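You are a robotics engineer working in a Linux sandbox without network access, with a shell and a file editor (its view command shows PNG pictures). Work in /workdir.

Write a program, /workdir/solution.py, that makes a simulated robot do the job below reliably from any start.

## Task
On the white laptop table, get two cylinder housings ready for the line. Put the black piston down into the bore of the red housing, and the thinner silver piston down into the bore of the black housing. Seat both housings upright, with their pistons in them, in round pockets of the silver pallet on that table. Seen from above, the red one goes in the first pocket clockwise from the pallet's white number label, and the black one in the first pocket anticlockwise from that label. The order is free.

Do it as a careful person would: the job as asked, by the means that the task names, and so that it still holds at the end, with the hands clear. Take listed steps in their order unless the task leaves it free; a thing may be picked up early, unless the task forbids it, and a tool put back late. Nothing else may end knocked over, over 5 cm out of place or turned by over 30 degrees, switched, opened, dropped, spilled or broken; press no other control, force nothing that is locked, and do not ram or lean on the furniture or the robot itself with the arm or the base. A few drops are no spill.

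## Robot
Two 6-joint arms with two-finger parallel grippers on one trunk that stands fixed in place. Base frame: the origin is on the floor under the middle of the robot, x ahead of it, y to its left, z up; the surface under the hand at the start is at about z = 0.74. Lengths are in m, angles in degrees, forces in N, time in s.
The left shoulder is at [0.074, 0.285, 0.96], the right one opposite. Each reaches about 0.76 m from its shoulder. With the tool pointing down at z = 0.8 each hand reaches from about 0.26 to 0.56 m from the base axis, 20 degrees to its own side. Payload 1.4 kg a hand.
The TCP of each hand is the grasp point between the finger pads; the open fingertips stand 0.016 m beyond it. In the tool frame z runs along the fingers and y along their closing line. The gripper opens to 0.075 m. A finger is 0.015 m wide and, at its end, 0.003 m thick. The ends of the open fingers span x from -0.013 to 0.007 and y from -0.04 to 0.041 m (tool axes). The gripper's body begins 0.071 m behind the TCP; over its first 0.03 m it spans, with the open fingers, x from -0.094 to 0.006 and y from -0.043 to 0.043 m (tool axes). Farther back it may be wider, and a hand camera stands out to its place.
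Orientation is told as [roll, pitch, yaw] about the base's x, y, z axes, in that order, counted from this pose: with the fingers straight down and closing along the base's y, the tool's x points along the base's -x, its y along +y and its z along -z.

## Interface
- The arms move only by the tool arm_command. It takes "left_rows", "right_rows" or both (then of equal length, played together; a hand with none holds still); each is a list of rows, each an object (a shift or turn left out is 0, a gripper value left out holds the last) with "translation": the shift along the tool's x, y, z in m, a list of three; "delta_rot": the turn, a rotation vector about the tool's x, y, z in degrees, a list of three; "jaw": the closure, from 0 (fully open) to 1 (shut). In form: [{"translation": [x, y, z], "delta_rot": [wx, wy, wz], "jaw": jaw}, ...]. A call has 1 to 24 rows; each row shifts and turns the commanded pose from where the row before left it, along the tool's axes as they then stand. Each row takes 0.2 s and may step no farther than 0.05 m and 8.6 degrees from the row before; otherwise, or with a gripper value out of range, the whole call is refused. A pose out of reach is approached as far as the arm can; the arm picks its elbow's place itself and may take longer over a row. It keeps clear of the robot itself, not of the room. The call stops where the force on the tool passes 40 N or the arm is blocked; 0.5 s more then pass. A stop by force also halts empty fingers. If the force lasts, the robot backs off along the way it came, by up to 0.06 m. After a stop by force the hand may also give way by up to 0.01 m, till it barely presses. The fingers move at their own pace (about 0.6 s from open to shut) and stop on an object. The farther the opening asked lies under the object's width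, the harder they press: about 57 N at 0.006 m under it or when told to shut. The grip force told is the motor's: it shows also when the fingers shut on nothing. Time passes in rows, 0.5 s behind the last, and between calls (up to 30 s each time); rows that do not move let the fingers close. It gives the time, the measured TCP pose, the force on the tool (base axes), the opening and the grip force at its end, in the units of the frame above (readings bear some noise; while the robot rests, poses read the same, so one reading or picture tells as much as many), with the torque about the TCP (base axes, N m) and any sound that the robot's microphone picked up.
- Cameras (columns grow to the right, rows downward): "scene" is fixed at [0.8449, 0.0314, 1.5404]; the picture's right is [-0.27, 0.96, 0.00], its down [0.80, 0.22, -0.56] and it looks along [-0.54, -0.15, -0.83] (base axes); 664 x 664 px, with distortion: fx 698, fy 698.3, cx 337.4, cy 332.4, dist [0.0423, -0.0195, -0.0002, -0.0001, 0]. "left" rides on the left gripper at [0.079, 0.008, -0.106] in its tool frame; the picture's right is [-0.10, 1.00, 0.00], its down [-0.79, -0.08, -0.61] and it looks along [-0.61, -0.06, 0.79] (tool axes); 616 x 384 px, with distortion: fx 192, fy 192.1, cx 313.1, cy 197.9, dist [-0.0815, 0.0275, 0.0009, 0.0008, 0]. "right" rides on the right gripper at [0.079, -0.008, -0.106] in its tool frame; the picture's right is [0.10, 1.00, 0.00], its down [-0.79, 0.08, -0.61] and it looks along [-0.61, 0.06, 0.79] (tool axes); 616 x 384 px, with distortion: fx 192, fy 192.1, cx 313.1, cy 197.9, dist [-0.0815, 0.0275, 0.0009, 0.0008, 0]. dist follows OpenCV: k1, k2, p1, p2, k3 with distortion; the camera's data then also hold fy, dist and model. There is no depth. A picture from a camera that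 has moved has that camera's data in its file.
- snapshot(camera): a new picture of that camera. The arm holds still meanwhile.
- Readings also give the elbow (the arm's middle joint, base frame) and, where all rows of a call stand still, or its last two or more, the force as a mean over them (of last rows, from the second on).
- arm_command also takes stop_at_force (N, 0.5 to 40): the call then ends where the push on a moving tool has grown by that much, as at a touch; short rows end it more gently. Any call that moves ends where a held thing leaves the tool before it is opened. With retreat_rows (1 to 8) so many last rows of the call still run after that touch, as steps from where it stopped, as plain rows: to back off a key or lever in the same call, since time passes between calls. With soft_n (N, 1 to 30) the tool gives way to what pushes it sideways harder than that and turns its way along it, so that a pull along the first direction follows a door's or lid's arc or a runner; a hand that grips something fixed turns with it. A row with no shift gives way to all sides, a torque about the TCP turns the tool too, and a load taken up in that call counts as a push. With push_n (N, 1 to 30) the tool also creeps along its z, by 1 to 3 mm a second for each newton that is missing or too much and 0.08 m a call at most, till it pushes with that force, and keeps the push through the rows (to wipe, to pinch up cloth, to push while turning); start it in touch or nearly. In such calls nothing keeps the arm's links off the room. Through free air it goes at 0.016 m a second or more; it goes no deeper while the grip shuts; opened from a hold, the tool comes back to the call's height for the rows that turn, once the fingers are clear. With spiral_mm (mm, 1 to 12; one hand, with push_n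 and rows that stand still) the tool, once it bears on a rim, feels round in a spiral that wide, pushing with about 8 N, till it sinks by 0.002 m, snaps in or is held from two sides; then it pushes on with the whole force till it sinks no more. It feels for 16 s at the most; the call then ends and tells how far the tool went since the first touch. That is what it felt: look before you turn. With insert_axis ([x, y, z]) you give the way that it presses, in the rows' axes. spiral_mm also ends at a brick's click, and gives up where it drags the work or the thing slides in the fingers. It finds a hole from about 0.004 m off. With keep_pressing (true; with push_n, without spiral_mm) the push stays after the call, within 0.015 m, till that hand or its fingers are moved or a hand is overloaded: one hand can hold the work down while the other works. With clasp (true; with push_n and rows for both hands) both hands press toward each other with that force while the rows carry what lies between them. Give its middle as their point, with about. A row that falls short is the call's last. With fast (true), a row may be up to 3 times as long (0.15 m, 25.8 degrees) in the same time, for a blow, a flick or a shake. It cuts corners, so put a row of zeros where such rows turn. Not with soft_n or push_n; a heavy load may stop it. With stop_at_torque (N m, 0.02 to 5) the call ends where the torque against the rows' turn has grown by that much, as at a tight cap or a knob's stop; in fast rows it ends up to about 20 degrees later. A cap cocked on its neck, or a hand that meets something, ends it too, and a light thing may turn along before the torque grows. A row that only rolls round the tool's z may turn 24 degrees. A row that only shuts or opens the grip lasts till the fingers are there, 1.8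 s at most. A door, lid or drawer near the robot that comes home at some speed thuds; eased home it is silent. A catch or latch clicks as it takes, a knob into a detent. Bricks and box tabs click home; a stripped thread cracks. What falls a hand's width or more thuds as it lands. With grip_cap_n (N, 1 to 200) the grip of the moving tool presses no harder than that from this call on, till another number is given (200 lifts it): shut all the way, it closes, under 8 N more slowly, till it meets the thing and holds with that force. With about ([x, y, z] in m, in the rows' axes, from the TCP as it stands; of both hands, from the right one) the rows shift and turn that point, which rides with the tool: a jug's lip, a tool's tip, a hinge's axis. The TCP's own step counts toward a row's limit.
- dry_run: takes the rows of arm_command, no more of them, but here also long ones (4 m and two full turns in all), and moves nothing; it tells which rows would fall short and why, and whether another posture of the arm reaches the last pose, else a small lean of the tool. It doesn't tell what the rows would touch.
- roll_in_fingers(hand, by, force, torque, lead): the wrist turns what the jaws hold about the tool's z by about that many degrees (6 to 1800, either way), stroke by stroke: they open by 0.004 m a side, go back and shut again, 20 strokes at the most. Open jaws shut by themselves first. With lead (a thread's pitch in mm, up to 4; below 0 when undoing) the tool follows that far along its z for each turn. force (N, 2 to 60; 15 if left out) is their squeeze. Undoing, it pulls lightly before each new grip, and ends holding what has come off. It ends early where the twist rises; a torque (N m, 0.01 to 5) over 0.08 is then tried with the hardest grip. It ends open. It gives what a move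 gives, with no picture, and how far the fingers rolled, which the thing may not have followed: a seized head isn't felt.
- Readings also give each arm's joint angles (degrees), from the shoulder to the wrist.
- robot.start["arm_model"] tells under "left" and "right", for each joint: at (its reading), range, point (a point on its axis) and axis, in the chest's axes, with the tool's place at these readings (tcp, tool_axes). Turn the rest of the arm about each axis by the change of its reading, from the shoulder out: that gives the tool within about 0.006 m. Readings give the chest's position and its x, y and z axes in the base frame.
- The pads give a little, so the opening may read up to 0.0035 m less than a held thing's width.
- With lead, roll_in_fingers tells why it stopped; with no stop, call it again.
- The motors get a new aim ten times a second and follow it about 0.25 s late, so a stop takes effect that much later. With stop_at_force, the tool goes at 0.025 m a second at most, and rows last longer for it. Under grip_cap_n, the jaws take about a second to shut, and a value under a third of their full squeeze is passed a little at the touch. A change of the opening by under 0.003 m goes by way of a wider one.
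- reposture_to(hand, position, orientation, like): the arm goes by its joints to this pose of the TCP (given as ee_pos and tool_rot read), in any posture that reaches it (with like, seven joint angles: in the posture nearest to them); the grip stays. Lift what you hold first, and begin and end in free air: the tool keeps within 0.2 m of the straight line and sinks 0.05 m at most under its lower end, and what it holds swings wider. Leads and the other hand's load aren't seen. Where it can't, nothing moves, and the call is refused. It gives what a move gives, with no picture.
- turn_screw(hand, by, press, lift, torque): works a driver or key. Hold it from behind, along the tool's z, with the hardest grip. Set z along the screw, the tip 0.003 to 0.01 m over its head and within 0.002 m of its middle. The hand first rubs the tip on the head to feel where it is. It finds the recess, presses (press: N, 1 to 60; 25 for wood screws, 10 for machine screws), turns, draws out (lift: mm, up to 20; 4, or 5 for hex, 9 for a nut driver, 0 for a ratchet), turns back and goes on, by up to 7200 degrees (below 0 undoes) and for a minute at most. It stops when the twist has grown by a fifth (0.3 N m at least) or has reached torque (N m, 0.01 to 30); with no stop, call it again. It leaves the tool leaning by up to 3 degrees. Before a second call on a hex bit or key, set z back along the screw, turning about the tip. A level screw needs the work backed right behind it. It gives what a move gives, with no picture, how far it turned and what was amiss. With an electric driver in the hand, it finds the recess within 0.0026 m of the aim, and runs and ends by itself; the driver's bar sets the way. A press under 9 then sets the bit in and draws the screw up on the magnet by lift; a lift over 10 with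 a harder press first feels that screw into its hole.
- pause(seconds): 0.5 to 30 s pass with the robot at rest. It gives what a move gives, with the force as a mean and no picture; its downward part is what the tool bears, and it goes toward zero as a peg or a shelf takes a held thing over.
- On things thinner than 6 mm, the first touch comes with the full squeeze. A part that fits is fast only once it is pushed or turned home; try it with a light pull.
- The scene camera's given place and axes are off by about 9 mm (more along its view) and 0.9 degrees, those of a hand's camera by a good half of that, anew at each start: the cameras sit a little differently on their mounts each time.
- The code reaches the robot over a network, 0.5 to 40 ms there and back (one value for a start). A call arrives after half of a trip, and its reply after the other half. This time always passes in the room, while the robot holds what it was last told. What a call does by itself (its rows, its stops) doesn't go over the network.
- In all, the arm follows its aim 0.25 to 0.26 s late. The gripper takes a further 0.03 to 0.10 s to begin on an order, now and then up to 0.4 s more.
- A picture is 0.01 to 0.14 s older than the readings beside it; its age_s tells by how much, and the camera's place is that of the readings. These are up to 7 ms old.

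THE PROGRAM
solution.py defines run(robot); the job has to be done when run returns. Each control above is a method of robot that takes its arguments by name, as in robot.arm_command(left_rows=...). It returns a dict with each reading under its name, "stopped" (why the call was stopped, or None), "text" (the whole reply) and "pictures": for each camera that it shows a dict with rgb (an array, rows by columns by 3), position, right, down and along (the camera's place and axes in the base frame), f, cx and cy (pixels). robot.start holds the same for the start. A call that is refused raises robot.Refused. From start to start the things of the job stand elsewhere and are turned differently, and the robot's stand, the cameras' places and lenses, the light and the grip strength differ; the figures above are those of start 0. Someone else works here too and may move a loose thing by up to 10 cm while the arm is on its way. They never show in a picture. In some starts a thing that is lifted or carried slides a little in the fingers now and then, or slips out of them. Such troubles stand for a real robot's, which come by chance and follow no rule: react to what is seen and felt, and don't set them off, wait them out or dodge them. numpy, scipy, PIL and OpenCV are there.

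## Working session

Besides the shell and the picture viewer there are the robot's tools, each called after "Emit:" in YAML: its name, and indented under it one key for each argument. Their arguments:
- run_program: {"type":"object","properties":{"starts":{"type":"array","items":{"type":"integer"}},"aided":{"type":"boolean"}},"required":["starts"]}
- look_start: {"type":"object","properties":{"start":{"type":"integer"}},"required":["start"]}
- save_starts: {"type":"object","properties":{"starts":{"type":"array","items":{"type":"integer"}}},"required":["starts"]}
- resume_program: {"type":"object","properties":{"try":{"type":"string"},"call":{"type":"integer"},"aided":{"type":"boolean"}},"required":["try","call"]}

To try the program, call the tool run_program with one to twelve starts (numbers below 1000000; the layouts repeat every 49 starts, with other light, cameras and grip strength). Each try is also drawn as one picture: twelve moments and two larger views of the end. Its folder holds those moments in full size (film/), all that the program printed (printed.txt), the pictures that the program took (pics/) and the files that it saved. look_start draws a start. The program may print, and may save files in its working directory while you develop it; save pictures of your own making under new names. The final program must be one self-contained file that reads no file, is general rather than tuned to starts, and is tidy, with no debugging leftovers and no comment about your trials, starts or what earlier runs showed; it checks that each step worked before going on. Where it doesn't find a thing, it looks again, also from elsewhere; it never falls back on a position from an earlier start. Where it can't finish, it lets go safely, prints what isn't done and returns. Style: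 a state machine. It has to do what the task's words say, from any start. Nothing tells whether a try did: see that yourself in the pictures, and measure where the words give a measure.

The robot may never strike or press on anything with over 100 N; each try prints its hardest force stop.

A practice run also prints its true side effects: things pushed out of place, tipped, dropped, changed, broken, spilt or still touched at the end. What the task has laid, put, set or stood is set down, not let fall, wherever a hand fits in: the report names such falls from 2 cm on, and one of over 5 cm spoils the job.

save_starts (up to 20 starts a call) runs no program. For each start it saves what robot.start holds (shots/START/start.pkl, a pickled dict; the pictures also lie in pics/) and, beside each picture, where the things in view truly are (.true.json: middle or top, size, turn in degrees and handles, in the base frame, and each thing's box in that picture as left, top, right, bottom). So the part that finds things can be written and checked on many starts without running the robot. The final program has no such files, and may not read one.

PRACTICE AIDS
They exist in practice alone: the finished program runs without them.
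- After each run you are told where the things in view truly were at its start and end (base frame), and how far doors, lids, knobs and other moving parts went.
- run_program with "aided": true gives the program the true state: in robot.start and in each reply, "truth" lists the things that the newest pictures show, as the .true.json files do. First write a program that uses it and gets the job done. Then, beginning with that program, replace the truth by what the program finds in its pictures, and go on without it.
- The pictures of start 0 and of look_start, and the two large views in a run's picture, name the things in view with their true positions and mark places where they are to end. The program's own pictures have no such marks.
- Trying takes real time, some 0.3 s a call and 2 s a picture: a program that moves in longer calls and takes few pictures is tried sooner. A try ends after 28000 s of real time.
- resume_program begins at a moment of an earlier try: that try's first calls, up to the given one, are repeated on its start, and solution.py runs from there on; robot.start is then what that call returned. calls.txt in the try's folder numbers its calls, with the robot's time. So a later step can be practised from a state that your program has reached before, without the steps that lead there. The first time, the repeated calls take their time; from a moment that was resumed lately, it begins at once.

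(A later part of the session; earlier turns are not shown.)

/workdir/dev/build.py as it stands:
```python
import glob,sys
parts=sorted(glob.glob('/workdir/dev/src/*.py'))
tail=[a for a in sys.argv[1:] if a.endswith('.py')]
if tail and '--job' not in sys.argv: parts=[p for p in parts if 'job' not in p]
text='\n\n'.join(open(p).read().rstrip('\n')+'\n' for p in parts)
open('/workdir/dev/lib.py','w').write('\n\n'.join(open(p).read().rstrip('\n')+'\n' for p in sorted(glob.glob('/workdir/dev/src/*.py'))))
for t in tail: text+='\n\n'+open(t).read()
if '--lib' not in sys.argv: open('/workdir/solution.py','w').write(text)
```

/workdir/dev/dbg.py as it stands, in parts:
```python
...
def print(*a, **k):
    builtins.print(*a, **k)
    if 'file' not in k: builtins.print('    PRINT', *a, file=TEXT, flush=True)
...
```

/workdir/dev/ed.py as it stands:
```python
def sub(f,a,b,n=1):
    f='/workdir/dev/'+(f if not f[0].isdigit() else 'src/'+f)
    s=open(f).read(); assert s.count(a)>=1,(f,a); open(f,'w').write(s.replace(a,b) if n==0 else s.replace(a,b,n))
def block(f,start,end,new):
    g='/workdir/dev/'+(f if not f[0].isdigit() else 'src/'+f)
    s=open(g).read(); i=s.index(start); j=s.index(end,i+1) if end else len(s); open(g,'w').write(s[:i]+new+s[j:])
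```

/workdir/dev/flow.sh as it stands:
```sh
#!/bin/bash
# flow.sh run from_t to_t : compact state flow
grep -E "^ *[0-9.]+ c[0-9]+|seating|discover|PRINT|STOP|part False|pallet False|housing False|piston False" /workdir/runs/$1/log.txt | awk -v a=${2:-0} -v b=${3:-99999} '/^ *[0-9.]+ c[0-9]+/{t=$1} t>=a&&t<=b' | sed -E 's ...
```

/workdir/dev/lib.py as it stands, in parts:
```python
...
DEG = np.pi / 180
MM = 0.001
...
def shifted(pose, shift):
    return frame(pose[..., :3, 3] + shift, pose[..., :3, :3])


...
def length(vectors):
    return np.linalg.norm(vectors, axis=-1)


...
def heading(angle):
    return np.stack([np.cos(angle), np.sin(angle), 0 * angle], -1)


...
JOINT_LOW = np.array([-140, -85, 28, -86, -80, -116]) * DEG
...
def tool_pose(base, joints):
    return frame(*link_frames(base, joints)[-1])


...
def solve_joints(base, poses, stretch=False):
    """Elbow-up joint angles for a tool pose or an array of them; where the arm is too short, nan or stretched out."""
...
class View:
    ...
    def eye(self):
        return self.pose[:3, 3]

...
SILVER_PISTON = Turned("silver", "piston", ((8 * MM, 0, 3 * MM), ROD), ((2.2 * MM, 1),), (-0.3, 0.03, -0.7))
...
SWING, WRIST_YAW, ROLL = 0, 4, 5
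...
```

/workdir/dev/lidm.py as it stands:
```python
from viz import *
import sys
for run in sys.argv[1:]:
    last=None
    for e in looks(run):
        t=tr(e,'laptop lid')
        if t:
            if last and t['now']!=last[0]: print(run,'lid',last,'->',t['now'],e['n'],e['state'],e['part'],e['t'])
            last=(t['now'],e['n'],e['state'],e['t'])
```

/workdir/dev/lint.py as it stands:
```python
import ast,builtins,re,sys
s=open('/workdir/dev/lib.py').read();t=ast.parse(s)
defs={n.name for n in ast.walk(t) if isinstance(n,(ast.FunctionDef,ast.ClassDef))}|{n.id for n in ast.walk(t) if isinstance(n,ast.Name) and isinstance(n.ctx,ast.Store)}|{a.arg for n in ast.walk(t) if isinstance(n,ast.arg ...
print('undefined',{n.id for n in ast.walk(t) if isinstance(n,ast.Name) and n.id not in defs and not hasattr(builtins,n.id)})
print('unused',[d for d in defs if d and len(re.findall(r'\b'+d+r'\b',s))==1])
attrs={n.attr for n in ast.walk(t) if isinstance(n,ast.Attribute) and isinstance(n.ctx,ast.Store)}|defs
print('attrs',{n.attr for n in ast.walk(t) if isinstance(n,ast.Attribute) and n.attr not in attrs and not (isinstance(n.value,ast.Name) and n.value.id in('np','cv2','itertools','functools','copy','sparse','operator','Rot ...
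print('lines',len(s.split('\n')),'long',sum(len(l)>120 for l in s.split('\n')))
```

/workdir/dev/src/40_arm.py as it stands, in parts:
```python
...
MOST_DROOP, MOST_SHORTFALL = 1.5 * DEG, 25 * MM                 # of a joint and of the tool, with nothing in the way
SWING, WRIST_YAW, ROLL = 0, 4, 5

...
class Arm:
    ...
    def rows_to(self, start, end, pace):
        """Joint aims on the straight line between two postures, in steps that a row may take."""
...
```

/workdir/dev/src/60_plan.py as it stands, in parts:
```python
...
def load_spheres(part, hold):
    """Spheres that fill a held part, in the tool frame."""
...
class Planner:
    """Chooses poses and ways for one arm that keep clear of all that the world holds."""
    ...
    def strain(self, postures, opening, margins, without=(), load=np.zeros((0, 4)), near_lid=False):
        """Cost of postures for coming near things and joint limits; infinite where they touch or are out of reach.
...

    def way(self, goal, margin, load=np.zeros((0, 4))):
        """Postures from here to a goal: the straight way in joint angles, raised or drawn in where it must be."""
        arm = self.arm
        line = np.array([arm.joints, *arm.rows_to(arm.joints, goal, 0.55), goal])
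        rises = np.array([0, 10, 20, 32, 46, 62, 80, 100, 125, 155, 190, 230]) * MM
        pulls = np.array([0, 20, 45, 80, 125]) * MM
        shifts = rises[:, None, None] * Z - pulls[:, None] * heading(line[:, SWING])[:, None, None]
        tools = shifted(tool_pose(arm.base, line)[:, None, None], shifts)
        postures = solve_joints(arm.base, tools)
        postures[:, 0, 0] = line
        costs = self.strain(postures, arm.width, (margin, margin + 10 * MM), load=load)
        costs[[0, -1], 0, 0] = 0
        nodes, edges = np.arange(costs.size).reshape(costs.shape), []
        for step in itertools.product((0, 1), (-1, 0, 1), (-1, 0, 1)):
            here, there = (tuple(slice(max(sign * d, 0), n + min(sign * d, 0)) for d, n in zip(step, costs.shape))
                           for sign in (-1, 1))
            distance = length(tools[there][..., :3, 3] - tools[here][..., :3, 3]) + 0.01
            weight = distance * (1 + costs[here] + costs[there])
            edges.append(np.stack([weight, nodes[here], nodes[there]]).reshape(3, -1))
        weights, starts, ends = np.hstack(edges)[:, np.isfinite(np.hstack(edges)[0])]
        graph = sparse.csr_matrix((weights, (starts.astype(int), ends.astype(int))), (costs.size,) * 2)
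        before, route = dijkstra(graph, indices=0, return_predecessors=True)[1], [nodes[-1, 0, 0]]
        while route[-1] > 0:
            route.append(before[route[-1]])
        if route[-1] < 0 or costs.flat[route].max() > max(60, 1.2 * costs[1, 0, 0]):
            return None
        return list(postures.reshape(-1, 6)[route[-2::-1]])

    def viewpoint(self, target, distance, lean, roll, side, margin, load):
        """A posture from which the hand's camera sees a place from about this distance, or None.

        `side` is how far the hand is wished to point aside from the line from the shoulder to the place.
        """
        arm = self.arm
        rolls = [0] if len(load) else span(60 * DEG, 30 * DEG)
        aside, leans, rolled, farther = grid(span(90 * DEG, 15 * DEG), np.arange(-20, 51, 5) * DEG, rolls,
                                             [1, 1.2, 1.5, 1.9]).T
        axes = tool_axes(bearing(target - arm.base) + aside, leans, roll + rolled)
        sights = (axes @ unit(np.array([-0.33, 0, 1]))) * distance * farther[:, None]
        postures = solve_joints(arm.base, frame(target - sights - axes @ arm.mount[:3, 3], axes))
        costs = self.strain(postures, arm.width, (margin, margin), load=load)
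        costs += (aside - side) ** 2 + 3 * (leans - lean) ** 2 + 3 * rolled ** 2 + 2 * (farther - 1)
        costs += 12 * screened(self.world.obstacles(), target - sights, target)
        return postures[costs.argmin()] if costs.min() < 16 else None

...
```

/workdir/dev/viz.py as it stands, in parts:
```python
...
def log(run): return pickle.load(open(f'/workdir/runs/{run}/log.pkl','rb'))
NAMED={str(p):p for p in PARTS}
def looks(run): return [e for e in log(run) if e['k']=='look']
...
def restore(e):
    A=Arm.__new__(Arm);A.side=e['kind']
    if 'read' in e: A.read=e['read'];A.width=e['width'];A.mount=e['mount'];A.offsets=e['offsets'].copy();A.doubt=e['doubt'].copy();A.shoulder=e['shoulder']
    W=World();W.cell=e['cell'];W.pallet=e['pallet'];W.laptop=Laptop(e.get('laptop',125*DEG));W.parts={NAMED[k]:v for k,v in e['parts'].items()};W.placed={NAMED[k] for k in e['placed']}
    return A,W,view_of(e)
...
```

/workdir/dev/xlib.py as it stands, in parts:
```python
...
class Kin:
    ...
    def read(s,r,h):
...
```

```bash
cd /workdir/dev; cat > /tmp/e.py <<'EOF'
from ed import *
f='60_plan.py'
sub(f,'''    def way(self, goal, margin, load=np.zeros((0, 4))):
        """Postures from here to a goal: the straight way in joint angles, raised or drawn in where it must be."""
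        arm = self.arm
        line = np.array([arm.joints, *arm.rows_to(arm.joints, goal, 0.55), goal])
''','''    def way(self, goal, margin, load):
        """Postures from here to a goal, or None. Where there is no direct way, the arm is lifted at the shoulder."""
        start = self.arm.joints
        lifts = np.outer([20, 40, 60], np.eye(6)[SHOULDER]) * DEG
        for vias in [[]] + [[start - lift, np.maximum(goal - lift, JOINT_LOW / 2)] for lift in lifts]:
            postures = self.way_along([start, *vias, goal], margin, load)
            if postures:
                return postures
        return None

    def way_along(self, corners, margin, load):
        """The straight way in joint angles through some postures, raised or drawn in where it must be; or None."""
        arm = self.arm
        stretches = [arm.rows_to(start, end, 0.55) for start, end in zip(corners, corners[1:])]
        line = np.vstack([corners[0], *stretches, corners[-1]])
''')
sub(f,'''        costs[[0, -1], 0, 0] = 0
''','''        most = max(60, 1.2 * costs[0, 0, 0])
        costs[[0, -1], 0, 0] = 0
''')
sub(f,"costs.flat[route].max() > max(60, 1.2 * costs[1, 0, 0])","costs.flat[route].max() > most")
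sub('40_arm.py',"SWING, WRIST_YAW, ROLL = 0, 4, 5","SWING, SHOULDER, WRIST_YAW, ROLL = 0, 1, 4, 5")
sub(f,"[[start - lift, np.maximum(goal - lift, JOINT_LOW / 2)] for lift in lifts]","[[start - lift, goal - lift] for lift in lifts]")
EOF
PYTHONPATH=.:$PYTHONPATH python /tmp/e.py; python build.py --lib; cat > q4.py <<'EOF'
from viz import *
import time
e=looks('030_start152')[35]
A,W,v=restore(e);A.stopped_at=[];A.calibrated=True
P=Planner(A,W);load=load_spheres(SILVER_PISTON,e['hold'])
goal=np.radians([24,38,84,74,-22,-82])+A.offsets[:6]
for q in ([-25,54,59,69,-23,-71],[-24,50,54,82,-24,-73],[-24,49,56,84,-24,-74]):
    A.read=np.radians(q);start=A.joints
    print('own',P.strain(start[None],A.width,(.02,.03),load=load))
    for lift in (0,20,40,60):
        L=np.eye(6)[1]*lift*DEG;t=time.time()
        w=P.way_along([start]+([start-L,goal-L] if lift else [])+[goal],.02,load)
        print(lift,w and (len(w),P.strain(np.array(w),A.width,(.02,.03),load=load).round()),f'{time.time()-t:.2f}')
EOF
python q4.py
```

```text
own [0.09]
0 None 0.10
20 (35, array([0., 0., 0., 0., 0., 0., 0., 0., 0., 0., 0., 0., 1., 1., 0., 0., 0., 0., 0., 0., 0., 0., 0., 0., 0., 0., 0., 0., 0., 0., 0., 0., 0., 0., 0.])) 0.15
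40 (45, array([0., 0., 0., 0., 0., 0., 0., 0., 0., 0., 0., 0., 0., 0., 0., 0., 0., 0., 0., 0., 0., 0., 0., 0., 0., 0., 0., 0., 0., 0., 0., 0., 0., 0., 0., 0., 0., 0., 0., 0., 0., 0., 0., 0., 0.])) 0.14
60 (55, array([0., 0., 0., 0., 0., 0., 0., 0., 0., 0., 0., 0., 0., 0., 0., 0., 0., 0., 0., 0., 0., 0., 0., 0., 0., 0., 0., 0., 0., 0., 0., 0., 0., 0., 0., 0., 0., 0., 0., 0., 0., 0., 0., 0., 0., 0., 0., 0.,
       0., 0., 0., 0., 0., 0., 0.])) 0.12
own [3.14]
0 None 0.05
20 (32, array([3., 3., 2., 2., 1., 2., 3., 3., 3., 2., 1., 0., 0., 0., 0., 0., 0., 0., 0., 0., 0., 0., 0., 0., 0., 0., 0., 0., 0., 0., 0., 0.])) 0.08
40 (41, array([3., 3., 2., 2., 1., 1., 1., 1., 1., 1., 1., 1., 1., 2., 1., 1., 1., 1., 1., 1., 1., 1., 1., 1., 1., 1., 1., 1., 0., 0., 0., 0., 0., 0., 0., 0., 0., 0., 0., 0., 0.])) 0.07
60 (52, array([3., 3., 2., 2., 1., 1., 1., 1., 1., 1., 1., 1., 1., 2., 2., 2., 2., 2., 2., 2., 2., 2., 2., 1., 1., 1., 1., 1., 1., 1., 1., 0., 0., 0., 0., 0., 0., 0., 0., 0., 0., 0., 0., 0., 0., 0., 0., 0.,
       0., 0., 0., 0.])) 0.08
own [301.97]
0 None 0.04
20 None 0.05
40 (40, array([11.,  5.,  4.,  3.,  2.,  2.,  3.,  2.,  1.,  2.,  2.,  2.,  2.,  2.,  2.,  2.,  2.,  1.,  1.,  1.,  1.,  1.,  1.,  1.,  1.,  1.,  1.,  0.,  0.,  0.,  0.,  0.,  0.,  0.,  0.,  0.,  0.,  0.,
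        0.,  0.])) 0.09
60 (50, array([11.,  5.,  4.,  3.,  2.,  2.,  2.,  2.,  2.,  2.,  2.,  2.,  2.,  2.,  2.,  2.,  3.,  2.,  2.,  2.,  2.,  2.,  2.,  1.,  1.,  1.,  1.,  1.,  1.,  1.,  0.,  0.,  0.,  0.,  0.,  0.,  0.,  0.,
        0.,  0.,  0.,  0.,  0.,  0.,  0.,  0.,  0.,  0.,  0.,  0.])) 0.10
```

```bash
cd /workdir/dev; cat > /tmp/e.py <<'EOF'
from ed import *
f='60_plan.py'
block(f,'    def way(self, goal','    def viewpoint(','''    def way(self, goal, margin, load):
        """Postures from here to a goal, or None. Where the direct way is narrow, the arm is lifted at the shoulder."""
        start, best = self.arm.joints, None
        strain = functools.partial(self.strain, opening=self.arm.width, margins=(margin, margin + 10 * MM), load=load)
        least = max(60, 1.2 * strain(start[None])[0])
        for lift in np.outer([0, 20, 40, 60], np.eye(6)[SHOULDER]) * DEG:
            postures, worst = self.way_through([start, *[start - lift, goal - lift] * int(lift.any()), goal], strain)
            if worst < least:
                best, least = postures, worst - 3
            if least < 8:
                break
        return best

    def way_through(self, corners, strain):
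        """The straight way in joint angles through postures, raised or drawn in where need be; and its worst strain."""
        arm = self.arm
        stretches = [arm.rows_to(start, end, 0.55) for start, end in zip(corners, corners[1:])]
        line = np.vstack([corners[0], *stretches, corners[-1]])
        rises = np.array([0, 10, 20, 32, 46, 62, 80, 100, 125, 155, 190, 230]) * MM
        pulls = np.array([0, 20, 45, 80, 125]) * MM
        shifts = rises[:, None, None] * Z - pulls[:, None] * heading(line[:, SWING])[:, None, None]
        tools = shifted(tool_pose(arm.base, line)[:, None, None], shifts)
        postures = solve_joints(arm.base, tools)
        postures[:, 0, 0] = line
        costs = strain(postures)
        costs[[0, -1], 0, 0] = 0
        nodes, edges = np.arange(costs.size).reshape(costs.shape), []
        for step in itertools.product((0, 1), (-1, 0, 1), (-1, 0, 1)):
            here, there = (tuple(slice(max(sign * d, 0), n + min(sign * d, 0)) for d, n in zip(step, costs.shape))
                           for sign in (-1, 1))
            distance = length(tools[there][..., :3, 3] - tools[here][..., :3, 3]) + 0.01
            weight = distance * (1 + costs[here] + costs[there])
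            edges.append(np.stack([weight, nodes[here], nodes[there]]).reshape(3, -1))
        weights, starts, ends = np.hstack(edges)[:, np.isfinite(np.hstack(edges)[0])]
        graph = sparse.csr_matrix((weights, (starts.astype(int), ends.astype(int))), (costs.size,) * 2)
        before, route = dijkstra(graph, indices=0, return_predecessors=True)[1], [nodes[-1, 0, 0]]
        while route[-1] > 0:
            route.append(before[route[-1]])
        if route[-1] < 0:
            return None, np.inf
        return list(postures.reshape(-1, 6)[route[-2::-1]]), costs.flat[route].max()

''')
sub(f,"postures, worst = self.way_through([start, *[start - lift, goal - lift] * int(lift.any()), goal], strain)",
"""corners = [start, start - lift, goal - lift, goal] if lift.any() else [start, goal]
            postures, worst = self.way_through(corners, strain)""")
EOF
PYTHONPATH=.:$PYTHONPATH python /tmp/e.py; python build.py --lib; cat > q5.py <<'EOF'
# replay of ways between successive looks in logged runs: which lift is taken
from viz import *
import sys,glob,os
res=Counter();f=Planner.way_through;rec=[]
def g(self,c,s):
    r=f(self,c,s);rec.append(r[1]);return r
Planner.way_through=g
for run in sorted(os.path.basename(p) for a in sys.argv[1:] for p in glob.glob(f'/workdir/runs/{a}_*')):
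    L=[e for e in looks(run) if e['kind']!='scene']
    for a,b in zip(L,L[1:]):
        if a['kind']!=b['kind'] or np.abs(a['read']-b['read']).max()<25*DEG or a['state']=='align': continue
        A,W,v=restore(a);A.stopped_at=[];A.width=b['width']
        load=np.zeros((0,4)) if a['hold'] is None else load_spheres(NAMED[a['part']],a['hold'])
        rec.clear();w=Planner(A,W).way(b['read']+A.offsets[:6],.02,load)
        res[len(rec),w is not None]+=1
        if len(rec)>1: print(run,a['n'],a['state'],b['state'],b['part'],np.round(rec),w is not None)
print(res)
EOF
python q5.py 028 030 2>&1 | tail -40
```

```text
028_start164 27 approach examine silver piston [1903. 1210. 1192. 1185.] True
030_start152 35 lift align silver piston [609.   1.] True
030_start164 27 approach examine silver piston [2006. 1052. 1033. 1027.] True
030_start164 56 sight_lid sight_lid None [1201. 1201. 1201.   inf] False
Counter({(1, True): 240, (4, True): 2, (2, True): 1, (4, False): 1})
```

```bash
cd /workdir/dev; ./flow.sh 030_start164 200 | cut -c1-3000; echo; ./flow.sh 030_start5 200 | cut -c1-2000; echo; grep -hE "stroke angle|    lid " ../runs/030_start{5,164}/log.txt | cut -c1-150; echo "HOPELESS_GRASP = 0" > nobent.py; cat dbg.py nobent.py > dbgf.py; python build.py dbgf.py --job; python lint.py | grep -v attrs
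```

```text
210 choose sp r|210 examine sp r|218 choose sp r|218 approach sp r|264 grip sp r|271 examine sp r|part False |277 search sp r|disc no|282 search sp r|disc no|292 search sp r|disc no|300 search sp r|disc no|309 search sp r|disc no|321 search sp r|disc no|333 search sp r|333 tip_lid sp r|333 choose sp r|333 sight_lid sp r|340 swing_lid sp r|362 sight_lid sp r|369 choose sp r|369 approach sp r|part False |389 search sp r|disc True [435.5 -490.3 740. ] 0|389 choose sp r|389 approach sp r|405 grip sp r|409 lift sp r|411 carry sp r|420 align sp r|423 land sp r|426 slide sp r|434 inspect sp r|seating 0.71 TRUE [-1. -1. 12.] t0|436 choose sp r|436 approach bp r|450 grip bp r|453 lift bp r|455 carry bp r|461 align bp r|464 land bp r|466 slide bp r|472 align bp r|485 land bp r|486 slide bp r|493 inspect bp r|seating 0.66 TRUE [-1. -1. 12.] t0|495 choose bp r|495 inspect sp r|seating 0.66 TRUE [-1. -1. 12.] t0|499 choose sp r|499 sight_lid None r|507 swing_lid None r|529 sight_lid None r|538 choose None r|538 finish None r|PRINT Done: both hs are in their pockets, each with its p.|

210 search sp r|disc no|222 search sp r|disc no|230 search sp r|disc no|241 search sp r|disc no|253 search sp r|disc no|267 search sp r|267 tip_lid sp r|267 choose sp r|267 sight_lid sp r|281 swing_lid sp r|304 sight_lid sp r|309 choose sp r|309 approach sp r|328 grip sp r|331 lift sp r|333 carry sp r|342 align sp r|350 land sp r|351 slide sp r|359 inspect sp r|seating 0.68 TRUE [0. 1. 12.] t0|361 choose sp r|361 approach bp r|376 grip bp r|379 lift bp r|381 carry bp r|387 align bp r|391 land bp r|393 slide bp r|401 inspect bp r|seating 0.70 TRUE [0. 0. 12.] t0|404 choose bp r|404 inspect sp r|seating 0.57 TRUE [0. 1. 12.] t0|408 choose sp r|408 sight_lid None r|416 swing_lid None r|440 sight_lid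 None r|447 choose None r|447 finish None r|PRINT Done: both hs are in their pockets, each with its p.|

    lid True 126.4 cell moved [-1.  -1.2 -0.1] [('laptop lid', 125.3, [0.394, -0.589, 0.868], None)]
    stroke angle 129.7 [-0.3, 0.5, 2.8] off [0.1 0.9 0. ]
    stroke angle 82.5 [1.4, -4.0, 2.6] off [ 0.2 13.1  0.4]
    stroke angle 78.0 [3.4, -3.9, 2.9] off [ 0.3 13.1  0.4]
    stroke angle 78.0 [3.4, -3.9, 2.9] off [ 0.3 13.1  0.4]
    lid True 74.5 cell moved [-2.9 -0.8  0.4] [('laptop lid', 79.6, [0.33, -0.521, 0.891], None)]
    lid True 78.6 cell moved [ 1.  -2.2 -0.4] [('laptop lid', 79.6, [0.33, -0.521, 0.891], None)]
    stroke angle 74.2 [-0.5, -0.9, 2.1] off [-1.7 -2.8  0.1]
    stroke angle 124.3 [-10.1, 11.2, -5.9] off [-0.9 -7.7  0.2]
    stroke angle 127.2 [-8.3, 7.3, -3.5] off [-0.8 -5.4  0.1]
    stroke angle 127.2 [-8.3, 7.3, -3.5] off [-0.8 -5.4  0.1]
    lid True 126.8 cell moved [ 1.7 -1.   0.2] [('laptop lid', 127.8, [0.397, -0.592, 0.865], None)]
    lid True 125.3 cell moved [-0.4  0.1  1. ] [('laptop lid', 125.1, [0.358, -0.553, 0.869], None)]
    stroke angle 129.4 [0.2, 0.8, 1.4] off [-1.2 -0.7 -0. ]
    stroke angle 81.0 [1.8, -4.4, 1.7] off [-0.3 12.8  0.4]
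    stroke angle 78.1 [2.1, -4.2, 2.3] off [-0.3 12.6  0.4]
    stroke angle 78.1 [2.1, -4.2, 2.3] off [-0.3 12.6  0.4]
    lid True 78.8 cell moved [ 1.2 -0.7 -0.8] [('laptop lid', 79.6, [0.295, -0.485, 0.891], None)]
    lid True 78.7 cell moved [ 0.7 -0.4 -0. ] [('laptop lid', 79.6, [0.295, -0.485, 0.891], None)]
    stroke angle 74.6 [-1.0, -0.3, 1.4] off [-0.6 -2.5  0.1]
    stroke angle 123.5 [-5.8, 5.7, -1.1] off [ 2.9 -9.5  0.2]
    stroke angle 125.6 [-5.8, 8.9, -4.1] off [ 2.7 -9.2  0.2]
    stroke angle 125.6 [-5.8, 8.9, -4.1] off [ 2.7 -9.2  0.2]
    lid False 125.6 cell moved [0. 0. 0.] [('laptop lid', 125.4, [0.359, -0.553, 0.868], None)]
    lid True 125.0 cell moved [ 1.  -0.4  0.4] [('laptop lid', 125.4, [0.359, -0.553, 0.868], None)]
undefined set()
unused ['__str__']
lines 2375 long 0
```

Emit:
run_program:
  starts: [152,201,8,42,43,46,47,17]
  aided: true

```text
start 152: the program ran to its end; ended at 512 s after 221 calls; force stops 0; side effects: none; picture: runs/031_start152/film.png
truly, at the start (base frame, m): large piston middle [0.684, -0.165, 0.752], turned -119.0 degrees; housing red top [0.556, -0.327, 0.743], turned -42.0 degrees; small piston middle [0.484, -0.46, 0.752], turned 76.0 degrees; housing black top [0.487, -0.14, 0.753], turned 62.0 degrees; large-bore housing middle [0.556, -0.327, 0.752], turned -52.0 degrees; fourth pocket of pallet 04 top [0.293, -0.052, 0.777], turned -136.0 degrees; small-bore housing middle [0.485, -0.141, 0.762], turned 153.0 degrees; second pocket of pallet 04 top [0.37, -0.131, 0.777], turned -136.0 degrees; network plug tab middle [0.379, -0.285, 0.765], turned to -0.0 degrees (shut 0.0, open 18.0); network plug middle [0.379, -0.285, 0.754], turned -137.0 degrees; carrier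 pallet middle [0.356, -0.068, 0.76], turned -136.0 degrees; laptop middle [0.263, -0.448, 0.752], turned -137.0 degrees; laptop lid middle [0.394, -0.588, 0.869], turned to 125.2 degrees (shut 0.0, open 135.0); large-bore housing middle [0.552, -0.41, 0.752], turned 135.0 degrees; network lead middle [0.549, -0.12, 0.746]
truly, at the end (base frame, m): large piston middle [0.294, -0.051, 0.792], turned -108.0 degrees; housing red top [0.294, -0.052, 0.78], turned -16.0 degrees; small piston middle [0.37, -0.132, 0.792], turned 59.0 degrees; housing black top [0.37, -0.132, 0.78], turned 31.0 degrees; large-bore housing middle [0.294, -0.052, 0.789], turned -26.0 degrees; fourth pocket of pallet 04 top [0.293, -0.052, 0.777], turned -136.0 degrees; small-bore housing middle [0.37, -0.132, 0.789], turned 125.0 degrees; second pocket of pallet 04 top [0.371, -0.131, 0.777], turned -136.0 degrees; laptop lid middle [0.396, -0.591, 0.866], turned to 127.4 degrees (shut 0.0, open 135.0); laptop middle [0.263, -0.448, 0.752], turned -137.0 degrees; network plug tab middle [0.379, -0.285, 0.765], turned to -0.0 degrees (shut 0.0, open 18.0); network plug middle [0.379, -0.285, 0.754], turned -137.0 degrees
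truly, parts that move: network plug tab turns from 0 (shut) to 18 (open) degrees: -0 at the start, -0 to -0 on the way, -0 at the end; laptop lid turns from 0 (shut) to 135 (open) degrees: 125.2 at the start, 81.1 to 127.4 on the way, 127.4 at the end; air pressure knob turns from 0 (shut) to 240 (open) degrees: 180 at the start, 180 to 180 on the way, 180 at the end
the red housing is not seated
Done: both housings are in their pockets, each with its piston.

start 201: the program ran to its end; ended at 362 s after 170 calls; force stops 0; side effects: none; picture: runs/031_start201/film.png
truly, at the start (base frame, m): large piston middle [0.684, -0.165, 0.752], turned -119.0 degrees; housing red top [0.556, -0.327, 0.743], turned -42.0 degrees; small piston middle [0.484, -0.46, 0.752], turned 76.0 degrees; housing black top [0.487, -0.14, 0.753], turned 62.0 degrees; large-bore housing middle [0.556, -0.327, 0.752], turned -52.0 degrees; fourth pocket of pallet 04 top [0.293, -0.052, 0.777], turned -136.0 degrees; small-bore housing middle [0.485, -0.141, 0.762], turned 153.0 degrees; second pocket of pallet 04 top [0.37, -0.131, 0.777], turned -136.0 degrees; carrier pallet middle [0.356, -0.068, 0.76], turned -136.0 degrees; network plug tab middle [0.379, -0.285, 0.765], turned to -0.0 degrees (shut 0.0, open 18.0); network plug middle [0.379, -0.285, 0.754], turned -137.0 degrees; laptop middle [0.263, -0.448, 0.752], turned -137.0 degrees; laptop lid middle [0.394, -0.588, 0.869], turned to 125.2 degrees (shut 0.0, open 135.0); large-bore housing middle [0.552, -0.41, 0.752], turned 135.0 degrees; network lead middle [0.549, -0.12, 0.746]; charging lead middle [0.405, -0.689, 0.745]
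truly, at the end (base frame, m): large piston middle [0.294, -0.053, 0.792], turned -62.0 degrees; housing red top [0.293, -0.052, 0.78], turned 20.0 degrees; small piston middle [0.371, -0.131, 0.792], turned 62.0 degrees; housing black top [0.371, -0.131, 0.78], turned 37.0 degrees; large-bore housing middle [0.293, -0.052, 0.789], turned 10.0 degrees; fourth pocket of pallet 04 top [0.293, -0.052, 0.777], turned -136.0 degrees; small-bore housing middle [0.371, -0.131, 0.789], turned 131.0 degrees; second pocket of pallet 04 top [0.371, -0.131, 0.777], turned -136.0 degrees; laptop lid middle [0.395, -0.59, 0.867], turned to 126.7 degrees (shut 0.0, open 135.0); laptop middle [0.263, -0.448, 0.752], turned -137.0 degrees; network plug tab middle [0.379, -0.285, 0.765], turned to -0.0 degrees (shut 0.0, open 18.0); network plug middle [0.379, -0.285, 0.754], turned -137.0 degrees
truly, parts that move: network plug tab turns from 0 (shut) to 18 (open) degrees: -0 at the start, -0 to -0 on the way, -0 at the end; laptop lid turns from 0 (shut) to 135 (open) degrees: 125.2 at the start, 80.8 to 126.7 on the way, 126.7 at the end; air pressure knob turns from 0 (shut) to 240 (open) degrees: 180 at the start, 180 to 180 on the way, 180 at the end
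Done: both housings are in their pockets, each with its piston.

start 8: the program ran to its end; ended at 292 s after 157 calls; force stops 0; side effects: none; picture: runs/031_start8/film.png
truly, at the start (base frame, m): large piston middle [0.714, -0.096, 0.752], turned -177.0 degrees; housing red top [0.58, -0.279, 0.743], turned -59.0 degrees; small piston middle [0.524, -0.438, 0.752], turned 98.0 degrees; housing black top [0.444, -0.175, 0.743], turned -90.0 degrees; large-bore housing middle [0.58, -0.279, 0.752], turned -69.0 degrees; fourth pocket of pallet 04 top [0.426, -0.037, 0.777], turned 12.0 degrees; small-bore housing middle [0.444, -0.175, 0.752], turned 4.0 degrees; second pocket of pallet 04 top [0.402, 0.072, 0.777], turned 12.0 degrees; network plug tab middle [0.344, -0.25, 0.765], turned to -0.0 degrees (shut 0.0, open 18.0); network plug middle [0.344, -0.25, 0.754], turned -137.0 degrees; carrier pallet middle [0.381, 0.011, 0.76], turned 12.0 degrees; laptop middle [0.228, -0.413, 0.752], turned -137.0 degrees; laptop lid middle [0.358, -0.553, 0.869], turned to 125.1 degrees (shut 0.0, open 135.0); large-bore housing middle [0.516, -0.375, 0.752], turned 135.0 degrees; network lead middle [0.514, -0.081, 0.745]
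truly, at the end (base frame, m): large piston middle [0.426, -0.037, 0.792], turned -162.0 degrees; housing red top [0.426, -0.037, 0.78], turned -69.0 degrees; small piston middle [0.402, 0.071, 0.792], turned -150.0 degrees; housing black top [0.402, 0.071, 0.78], turned -20.0 degrees; large-bore housing middle [0.426, -0.037, 0.789], turned -79.0 degrees; fourth pocket of pallet 04 top [0.426, -0.037, 0.777], turned 12.0 degrees; small-bore housing middle [0.402, 0.071, 0.789], turned 74.0 degrees; second pocket of pallet 04 top [0.402, 0.072, 0.777], turned 12.0 degrees; laptop lid middle [0.358, -0.553, 0.869], turned to 125.1 degrees (shut 0.0, open 135.0); laptop middle [0.228, -0.413, 0.752], turned -137.0 degrees; network plug tab middle [0.344, -0.25, 0.765], turned to -0.0 degrees (shut 0.0, open 18.0); network plug middle [0.344, -0.25, 0.754], turned -137.0 degrees
truly, parts that move: network plug tab turns from 0 (shut) to 18 (open) degrees: -0 at the start, -0 to -0 on the way, -0 at the end; laptop lid turns from 0 (shut) to 135 (open) degrees: 125.1 at the start, 125.1 to 125.1 on the way, 125.1 at the end; air pressure knob turns from 0 (shut) to 240 (open) degrees: 180 at the start, 180 to 180 on the way, 180 at the end
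Done: both housings are in their pockets, each with its piston.

start 42: the program ran to its end; ended at 539 s after 236 calls; force stops 0; side effects: none; picture: runs/031_start42/film.png
truly, at the start (base frame, m): large piston middle [0.726, -0.059, 0.752], turned -19.0 degrees; housing red top [0.646, -0.111, 0.743], turned -135.0 degrees; small piston middle [0.52, -0.387, 0.752], turned 127.0 degrees; housing black top [0.588, -0.289, 0.743], turned 161.0 degrees; large-bore housing middle [0.646, -0.111, 0.752], turned -145.0 degrees; fourth pocket of pallet 04 top [0.441, 0.016, 0.777], turned -47.0 degrees; small-bore housing middle [0.588, -0.289, 0.752], turned -106.0 degrees; second pocket of pallet 04 top [0.522, 0.092, 0.777], turned -47.0 degrees; network plug tab middle [0.379, -0.215, 0.765], turned to -0.0 degrees (shut 0.0, open 18.0); network plug middle [0.379, -0.214, 0.754], turned -137.0 degrees; laptop middle [0.263, -0.378, 0.752], turned -137.0 degrees; laptop lid middle [0.394, -0.518, 0.869], turned to 125.1 degrees (shut 0.0, open 135.0); large-bore housing middle [0.552, -0.339, 0.752], turned 135.0 degrees; network lead middle [0.549, -0.046, 0.745]; carrier pallet middle [0.458, 0.079, 0.76], turned -47.0 degrees
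truly, at the end (base frame, m): large piston middle [0.445, 0.016, 0.792], turned 16.0 degrees; housing red top [0.445, 0.016, 0.78], turned -117.0 degrees; small piston middle [0.524, 0.094, 0.792], turned 118.0 degrees; housing black top [0.524, 0.094, 0.78], turned -127.0 degrees; large-bore housing middle [0.445, 0.016, 0.789], turned -127.0 degrees; fourth pocket of pallet 04 top [0.445, 0.017, 0.777], turned -45.0 degrees; small-bore housing middle [0.524, 0.094, 0.789], turned -33.0 degrees; second pocket of pallet 04 top [0.524, 0.095, 0.777], turned -45.0 degrees; laptop lid middle [0.396, -0.52, 0.866], turned to 127.2 degrees (shut 0.0, open 135.0); laptop middle [0.263, -0.378, 0.752], turned -137.0 degrees; network plug tab middle [0.379, -0.215, 0.765], turned to -0.0 degrees (shut 0.0, open 18.0)
truly, parts that move: network plug tab turns from 0 (shut) to 18 (open) degrees: -0 at the start, -0 to -0 on the way, -0 at the end; laptop lid turns from 0 (shut) to 135 (open) degrees: 125.1 at the start, 80.5 to 127.2 on the way, 127.2 at the end; air pressure knob turns from 0 (shut) to 240 (open) degrees: 180 at the start, 180 to 180 on the way, 180 at the end
Done: both housings are in their pockets, each with its piston.

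start 43: the program ran to its end; ended at 381 s after 184 calls; force stops 0; side effects: none; picture: runs/031_start43/film.png
truly, at the start (base frame, m): large piston middle [0.681, -0.257, 0.752], turned 155.0 degrees; housing red top [0.59, -0.295, 0.743], turned 39.0 degrees; small piston middle [0.518, -0.48, 0.752], turned -155.0 degrees; housing black top [0.459, -0.245, 0.743], turned -116.0 degrees; large-bore housing middle [0.59, -0.295, 0.752], turned 29.0 degrees; fourth pocket of pallet 04 top [0.415, 0.091, 0.777], turned 130.0 degrees; small-bore housing middle [0.459, -0.245, 0.752], turned -22.0 degrees; second pocket of pallet 04 top [0.33, 0.02, 0.777], turned 130.0 degrees; network plug tab middle [0.379, -0.285, 0.765], turned to -0.0 degrees (shut 0.0, open 18.0); network plug middle [0.379, -0.285, 0.754], turned -137.0 degrees; carrier pallet middle [0.394, 0.029, 0.76], turned 130.0 degrees; laptop middle [0.263, -0.448, 0.752], turned -137.0 degrees; laptop lid middle [0.394, -0.588, 0.869], turned to 125.1 degrees (shut 0.0, open 135.0); large-bore housing middle [0.552, -0.41, 0.752], turned 135.0 degrees; network lead middle [0.549, -0.116, 0.745]; charging lead middle [0.405, -0.689, 0.745]
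truly, at the end (base frame, m): large piston middle [0.414, 0.09, 0.792], turned 170.0 degrees; housing red top [0.414, 0.091, 0.78], turned 88.0 degrees; small piston middle [0.33, 0.02, 0.792], turned -130.0 degrees; housing black top [0.33, 0.019, 0.78], turned -53.0 degrees; large-bore housing middle [0.414, 0.091, 0.789], turned 78.0 degrees; fourth pocket of pallet 04 top [0.415, 0.091, 0.777], turned 130.0 degrees; small-bore housing middle [0.33, 0.019, 0.789], turned 41.0 degrees; second pocket of pallet 04 top [0.33, 0.02, 0.777], turned 130.0 degrees; laptop lid middle [0.395, -0.589, 0.867], turned to 126.0 degrees (shut 0.0, open 135.0); laptop middle [0.263, -0.448, 0.752], turned -137.0 degrees; network plug tab middle [0.379, -0.285, 0.765], turned to -0.0 degrees (shut 0.0, open 18.0); network plug middle [0.379, -0.285, 0.754], turned -137.0 degrees
truly, parts that move: network plug tab turns from 0 (shut) to 18 (open) degrees: -0 at the start, -0 to -0 on the way, -0 at the end; laptop lid turns from 0 (shut) to 135 (open) degrees: 125.1 at the start, 79.7 to 126 on the way, 126 at the end; air pressure knob turns from 0 (shut) to 240 (open) degrees: 180 at the start, 180 to 180 on the way, 180 at the end
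Done: both housings are in their pockets, each with its piston.

start 46: the program ran to its end; ended at 387 s after 184 calls; force stops 0; side effects: none; picture: runs/031_start46/film.png
truly, at the start (base frame, m): large piston middle [0.709, -0.217, 0.752], turned 174.0 degrees; housing red top [0.621, -0.339, 0.743], turned 120.0 degrees; small piston middle [0.519, -0.481, 0.752], turned 96.0 degrees; housing black top [0.377, -0.189, 0.743], turned 161.0 degrees; large-bore housing middle [0.621, -0.339, 0.752], turned 110.0 degrees; fourth pocket of pallet 04 top [0.437, 0.091, 0.777], turned 171.0 degrees; small-bore housing middle [0.377, -0.189, 0.752], turned -105.0 degrees; second pocket of pallet 04 top [0.419, -0.018, 0.777], turned 171.0 degrees; network plug tab middle [0.379, -0.285, 0.765], turned to -0.0 degrees (shut 0.0, open 18.0); network plug middle [0.379, -0.285, 0.754], turned -137.0 degrees; carrier pallet middle [0.462, 0.03, 0.76], turned 171.0 degrees; laptop middle [0.263, -0.448, 0.752], turned -137.0 degrees; laptop lid middle [0.394, -0.588, 0.869], turned to 125.1 degrees (shut 0.0, open 135.0); network lead middle [0.549, -0.116, 0.745]; large-bore housing middle [0.552, -0.41, 0.752], turned 135.0 degrees
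truly, at the end (base frame, m): large piston middle [0.437, 0.091, 0.792], turned -146.0 degrees; housing red top [0.437, 0.09, 0.78], turned 168.0 degrees; small piston middle [0.418, -0.019, 0.792], turned 147.0 degrees; housing black top [0.418, -0.019, 0.78], turned 150.0 degrees; large-bore housing middle [0.437, 0.09, 0.789], turned 158.0 degrees; fourth pocket of pallet 04 top [0.437, 0.091, 0.777], turned 171.0 degrees; small-bore housing middle [0.418, -0.019, 0.789], turned -116.0 degrees; second pocket of pallet 04 top [0.419, -0.018, 0.777], turned 171.0 degrees; laptop lid middle [0.395, -0.59, 0.867], turned to 126.6 degrees (shut 0.0, open 135.0); laptop middle [0.263, -0.448, 0.752], turned -137.0 degrees; network plug tab middle [0.379, -0.285, 0.765], turned to -0.0 degrees (shut 0.0, open 18.0); network plug middle [0.379, -0.285, 0.754], turned -137.0 degrees
truly, parts that move: network plug tab turns from 0 (shut) to 18 (open) degrees: -0 at the start, -0 to -0 on the way, -0 at the end; laptop lid turns from 0 (shut) to 135 (open) degrees: 125.1 at the start, 82.8 to 126.6 on the way, 126.6 at the end; air pressure knob turns from 0 (shut) to 240 (open) degrees: 180 at the start, 180 to 180 on the way, 180 at the end
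Done: both housings are in their pockets, each with its piston.

start 47: the program ran to its end; ended at 474 s after 212 calls; force stops 0; side effects: none; picture: runs/031_start47/film.png
truly, at the start (base frame, m): large piston middle [0.624, -0.069, 0.752], turned -151.0 degrees; housing red top [0.637, -0.152, 0.743], turned 170.0 degrees; small piston middle [0.438, -0.416, 0.752], turned -40.0 degrees; housing black top [0.468, -0.095, 0.743], turned -85.0 degrees; large-bore housing middle [0.637, -0.152, 0.752], turned 160.0 degrees; fourth pocket of pallet 04 top [0.405, 0.142, 0.777], turned 134.0 degrees; small-bore housing middle [0.468, -0.095, 0.752], turned 9.0 degrees; second pocket of pallet 04 top [0.325, 0.065, 0.777], turned 134.0 degrees; carrier pallet middle [0.388, 0.078, 0.76], turned 134.0 degrees; network plug tab middle [0.308, -0.215, 0.765], turned to -0.0 degrees (shut 0.0, open 18.0); network plug middle [0.309, -0.214, 0.754], turned -137.0 degrees; network lead middle [0.479, -0.046, 0.745]; laptop middle [0.192, -0.378, 0.752], turned -137.0 degrees; large-bore housing middle [0.481, -0.339, 0.752], turned 135.0 degrees; laptop lid middle [0.323, -0.518, 0.869], turned to 125.1 degrees (shut 0.0, open 135.0)
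truly, at the end (base frame, m): large piston middle [0.406, 0.143, 0.792], turned -129.0 degrees; housing red top [0.406, 0.142, 0.78], turned -153.0 degrees; small piston middle [0.325, 0.064, 0.792], turned -21.0 degrees; housing black top [0.325, 0.064, 0.78], turned -74.0 degrees; large-bore housing middle [0.406, 0.142, 0.789], turned -163.0 degrees; fourth pocket of pallet 04 top [0.405, 0.142, 0.777], turned 134.0 degrees; small-bore housing middle [0.325, 0.064, 0.789], turned 20.0 degrees; second pocket of pallet 04 top [0.325, 0.065, 0.777], turned 134.0 degrees; laptop lid middle [0.323, -0.518, 0.868], turned to 125.3 degrees (shut 0.0, open 135.0); laptop middle [0.192, -0.378, 0.752], turned -137.0 degrees; network plug tab middle [0.308, -0.215, 0.765], turned to -0.0 degrees (shut 0.0, open 18.0); network plug middle [0.309, -0.214, 0.754], turned -137.0 degrees; large-bore housing middle [0.481, -0.339, 0.752], turned 135.0 degrees
truly, parts that move: network plug tab turns from 0 (shut) to 18 (open) degrees: -0 at the start, -0 to -0 on the way, -0 at the end; laptop lid turns from 0 (shut) to 135 (open) degrees: 125.1 at the start, 79.7 to 125.3 on the way, 125.3 at the end; air pressure knob turns from 0 (shut) to 240 (open) degrees: 180 at the start, 180 to 180 on the way, 180 at the end
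the black housing is not seated
Done: both housings are in their pockets, each with its piston.

start 17: the program ran to its end; ended at 340 s after 151 calls; force stops 0; side effects: none; picture: runs/031_start17/film.png
truly, at the start (base frame, m): large piston middle [0.618, -0.303, 0.752], turned 169.0 degrees; housing red top [0.524, -0.284, 0.743], turned 147.0 degrees; small piston middle [0.477, -0.419, 0.752], turned -40.0 degrees; housing black top [0.464, -0.256, 0.743], turned -4.0 degrees; large-bore housing middle [0.524, -0.284, 0.752], turned 137.0 degrees; fourth pocket of pallet 04 top [0.343, -0.027, 0.777], turned -93.0 degrees; small-bore housing middle [0.464, -0.256, 0.752], turned 90.0 degrees; second pocket of pallet 04 top [0.453, -0.033, 0.777], turned -93.0 degrees; laptop lid middle [0.358, -0.553, 0.869], turned to 125.1 degrees (shut 0.0, open 135.0); laptop middle [0.228, -0.413, 0.752], turned -137.0 degrees; carrier pallet middle [0.4, 0.004, 0.76], turned -93.0 degrees; network plug tab middle [0.344, -0.25, 0.765], turned to -0.0 degrees (shut 0.0, open 18.0); network plug middle [0.344, -0.25, 0.754], turned -137.0 degrees; charging plug middle [0.235, -0.597, 0.752], turned -137.0 degrees; large-bore housing middle [0.516, -0.375, 0.752], turned 135.0 degrees; network lead middle [0.514, -0.081, 0.745]
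truly, at the end (base frame, m): large piston middle [0.343, -0.027, 0.792], turned -154.0 degrees; housing red top [0.344, -0.028, 0.78], turned -170.0 degrees; small piston middle [0.454, -0.031, 0.792], turned 67.0 degrees; housing black top [0.454, -0.032, 0.78], turned 25.0 degrees; large-bore housing middle [0.344, -0.028, 0.789], turned 180.0 degrees; fourth pocket of pallet 04 top [0.344, -0.027, 0.777], turned -92.0 degrees; small-bore housing middle [0.454, -0.032, 0.789], turned 119.0 degrees; second pocket of pallet 04 top [0.455, -0.031, 0.777], turned -92.0 degrees; laptop lid middle [0.358, -0.553, 0.868], turned to 125.2 degrees (shut 0.0, open 135.0); laptop middle [0.228, -0.413, 0.752], turned -137.0 degrees; network plug tab middle [0.344, -0.25, 0.765], turned to -0.0 degrees (shut 0.0, open 18.0); network plug middle [0.344, -0.25, 0.754], turned -137.0 degrees; charging plug middle [0.235, -0.597, 0.752], turned -137.0 degrees
truly, parts that move: laptop lid turns from 0 (shut) to 135 (open) degrees: 125.1 at the start, 125.1 to 125.2 on the way, 125.2 at the end; network plug tab turns from 0 (shut) to 18 (open) degrees: -0 at the start, -0 to -0 on the way, -0 at the end; air pressure knob turns from 0 (shut) to 240 (open) degrees: 180 at the start, 180 to 180 on the way, 180 at the end
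Done: both housings are in their pockets, each with its piston.
```

```bash
cd /workdir/dev; cp -r src bak/src_031
python - <<'EOF'
import glob,re,os
for p in sorted(glob.glob('/workdir/runs/0[23][0-9]_*/log.txt')):
    L=open(p).read().split('\n');run=p.split('/')[-2]
    if int(run[:3])<21: continue
    for i,l in enumerate(L):
        m=re.match(r'\s+grasp cost ([\d.]+) (lean.*?) far.* at (\[.*\])',l)
        if m and float(m[1])>8 and 'silver piston' in L[i-1]:
            nxt=[x.split()[2] for x in L[i+1:] if re.match(r'\s*[\d.]+ c\d+ ',x)][:8]
            print(run,m[1],m[2],' '.join(nxt))
EOF
python lidm.py $(ls ../runs | grep -E "^02[1-8]") 2>/dev/null | awk '{print}' | cut -c1-140 | head -40
```

```text
021_start47 8.5 lean -24 skew -12 grip lift carry align land slide align land
023_start17 8.5 lean -17 skew -6 grip examine search search search search search search
023_start42 13.5 lean -24 skew -13 grip lift carry put_aside choose approach search choose
023_start43 18.7 lean -20 skew -25 grip lift carry align land slide inspect choose
023_start46 14.5 lean -20 skew -21 search search choose examine choose approach search choose
023_start46 14.2 lean -21 skew -21 search choose examine search search choose examine choose
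023_start46 14.5 lean -20 skew -22 grip examine search search search search search search
023_start46 10.7 lean 50 skew -25 grip lift carry align land slide inspect choose
023_start47 13.1 lean -24 skew -18 grip lift carry put_aside choose approach grip lift
024_start4 18.6 lean -128 skew -9 search search search search search search search search
028_start164 12.8 lean -52 skew -2 choose approach choose approach choose examine choose approach
028_start164 21.2 lean -61 skew 5 choose approach grip search choose approach examine search
030_start164 8.2 lean -17 skew -4 grip examine search search search search search search
030_start17 9.1 lean -19 skew -6 grip lift carry align land slide inspect choose
031_start17 16.0 lean 35 skew -35 grip lift carry align land slide inspect choose
031_start42 26.2 lean 40 skew -45 grip examine choose approach examine choose tip_lid choose
031_start42 58.3 lean 5 skew -45 examine choose tip_lid choose sight_lid swing_lid sight_lid choose
021_start47 lid (125.1, 70, 'approach', 600.6) -> 125.6 71 approach silver piston 602.0
021_start47 lid (125.6, 71, 'approach', 602.0) -> 125.7 78 search silver piston 643.8
022_start34 lid (125.1, 15, 'approach', 121.5) -> 125.2 16 lift black housing 126.9
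023_start39 lid (125.1, 13, 'approach', 102.2) -> 125.2 14 lift black housing 107.6
025_start38 lid (125.1, 8, 'calibrate', 73.6) -> 125.2 9 calibrate black housing 76.7
025_start38 lid (125.2, 9, 'calibrate', 76.7) -> 125.4 10 calibrate black housing 83.4
025_start38 lid (125.4, 10, 'calibrate', 83.4) -> 125.7 11 recover black housing 99.2
025_start38 lid (125.7, 13, 'recover', 105.8) -> 125.8 14 recover black housing 109.7
025_start38 lid (125.8, 14, 'recover', 109.7) -> 125.9 15 recover black housing 113.8
025_start38 lid (125.9, 15, 'recover', 113.8) -> 126.2 16 recover black housing 132.6
025_start38 lid (126.2, 18, 'recover', 139.0) -> 126.3 19 recover black housing 143.4
025_start38 lid (126.3, 19, 'recover', 143.4) -> 126.4 20 recover black housing 147.5
025_start38 lid (126.4, 20, 'recover', 147.5) -> 126.7 21 recover black housing 166.1
025_start38 lid (126.7, 24, 'recover', 179.1) -> 126.8 25 recover black housing 182.7
025_start38 lid (126.8, 25, 'recover', 182.7) -> 127.2 26 recover black housing 201.3
025_start38 lid (127.2, 29, 'recover', 212.1) -> 127.3 30 recover black housing 216.0
025_start38 lid (127.3, 30, 'recover', 216.0) -> 127.7 31 recover black housing 227.0
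025_start38 lid (127.7, 31, 'recover', 227.0) -> 127.8 32 recover black housing 239.1
025_start38 lid (127.8, 32, 'recover', 239.1) -> 128.0 33 recover black housing 253.7
025_start38 lid (128.0, 36, 'recover', 267.9) -> 128.1 37 recover black housing 270.8
025_start38 lid (128.1, 37, 'recover', 270.8) -> 128.3 38 recover black housing 278.2
025_start38 lid (128.3, 38, 'recover', 278.2) -> 128.5 39 recover black housing 293.0
025_start38 lid (128.5, 42, 'recover', 305.4) -> 128.6 43 recover black housing 308.3
025_start38 lid (128.6, 43, 'recover', 308.3) -> 128.8 44 recover black housing 314.8
025_start38 lid (128.8, 44, 'recover', 314.8) -> 129.1 45 recover black housing 331.3
025_start38 lid (129.1, 48, 'recover', 344.4) -> 129.2 49 recover black housing 347.1
025_start38 lid (129.2, 49, 'recover', 347.1) -> 129.3 50 recover black housing 352.6
025_start38 lid (129.3, 50, 'recover', 352.6) -> 129.6 51 recover black housing 367.0
025_start38 lid (129.6, 54, 'recover', 380.9) -> 129.7 55 recover black housing 383.4
025_start38 lid (129.7, 55, 'recover', 383.4) -> 129.8 56 recover black housing 388.9
025_start38 lid (129.8, 56, 'recover', 388.9) -> 130.2 57 give_up black housing 406.9
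025_start38 lid (130.2, 60, 'give_up', 417.6) -> 130.3 61 give_up black housing 420.3
025_start38 lid (130.3, 61, 'give_up', 420.3) -> 130.4 62 give_up black housing 425.2
025_start38 lid (130.4, 62, 'give_up', 425.2) -> 130.8 63 give_up black housing 438.1
025_start38 lid (130.8, 63, 'give_up', 438.1) -> 131.0 64 recover black housing 450.7
025_start38 lid (131.0, 67, 'recover', 462.9) -> 131.1 68 recover black housing 465.4
025_start38 lid (131.1, 68, 'recover', 465.4) -> 131.3 69 recover black housing 470.9
025_start38 lid (131.3, 69, 'recover', 470.9) -> 131.5 70 recover black housing 484.6
025_start38 lid (131.5, 73, 'recover', 495.4) -> 131.6 74 recover black housing 498.2
025_start38 lid (131.6, 74, 'recover', 498.2) -> 131.8 75 recover black housing 503.1
```

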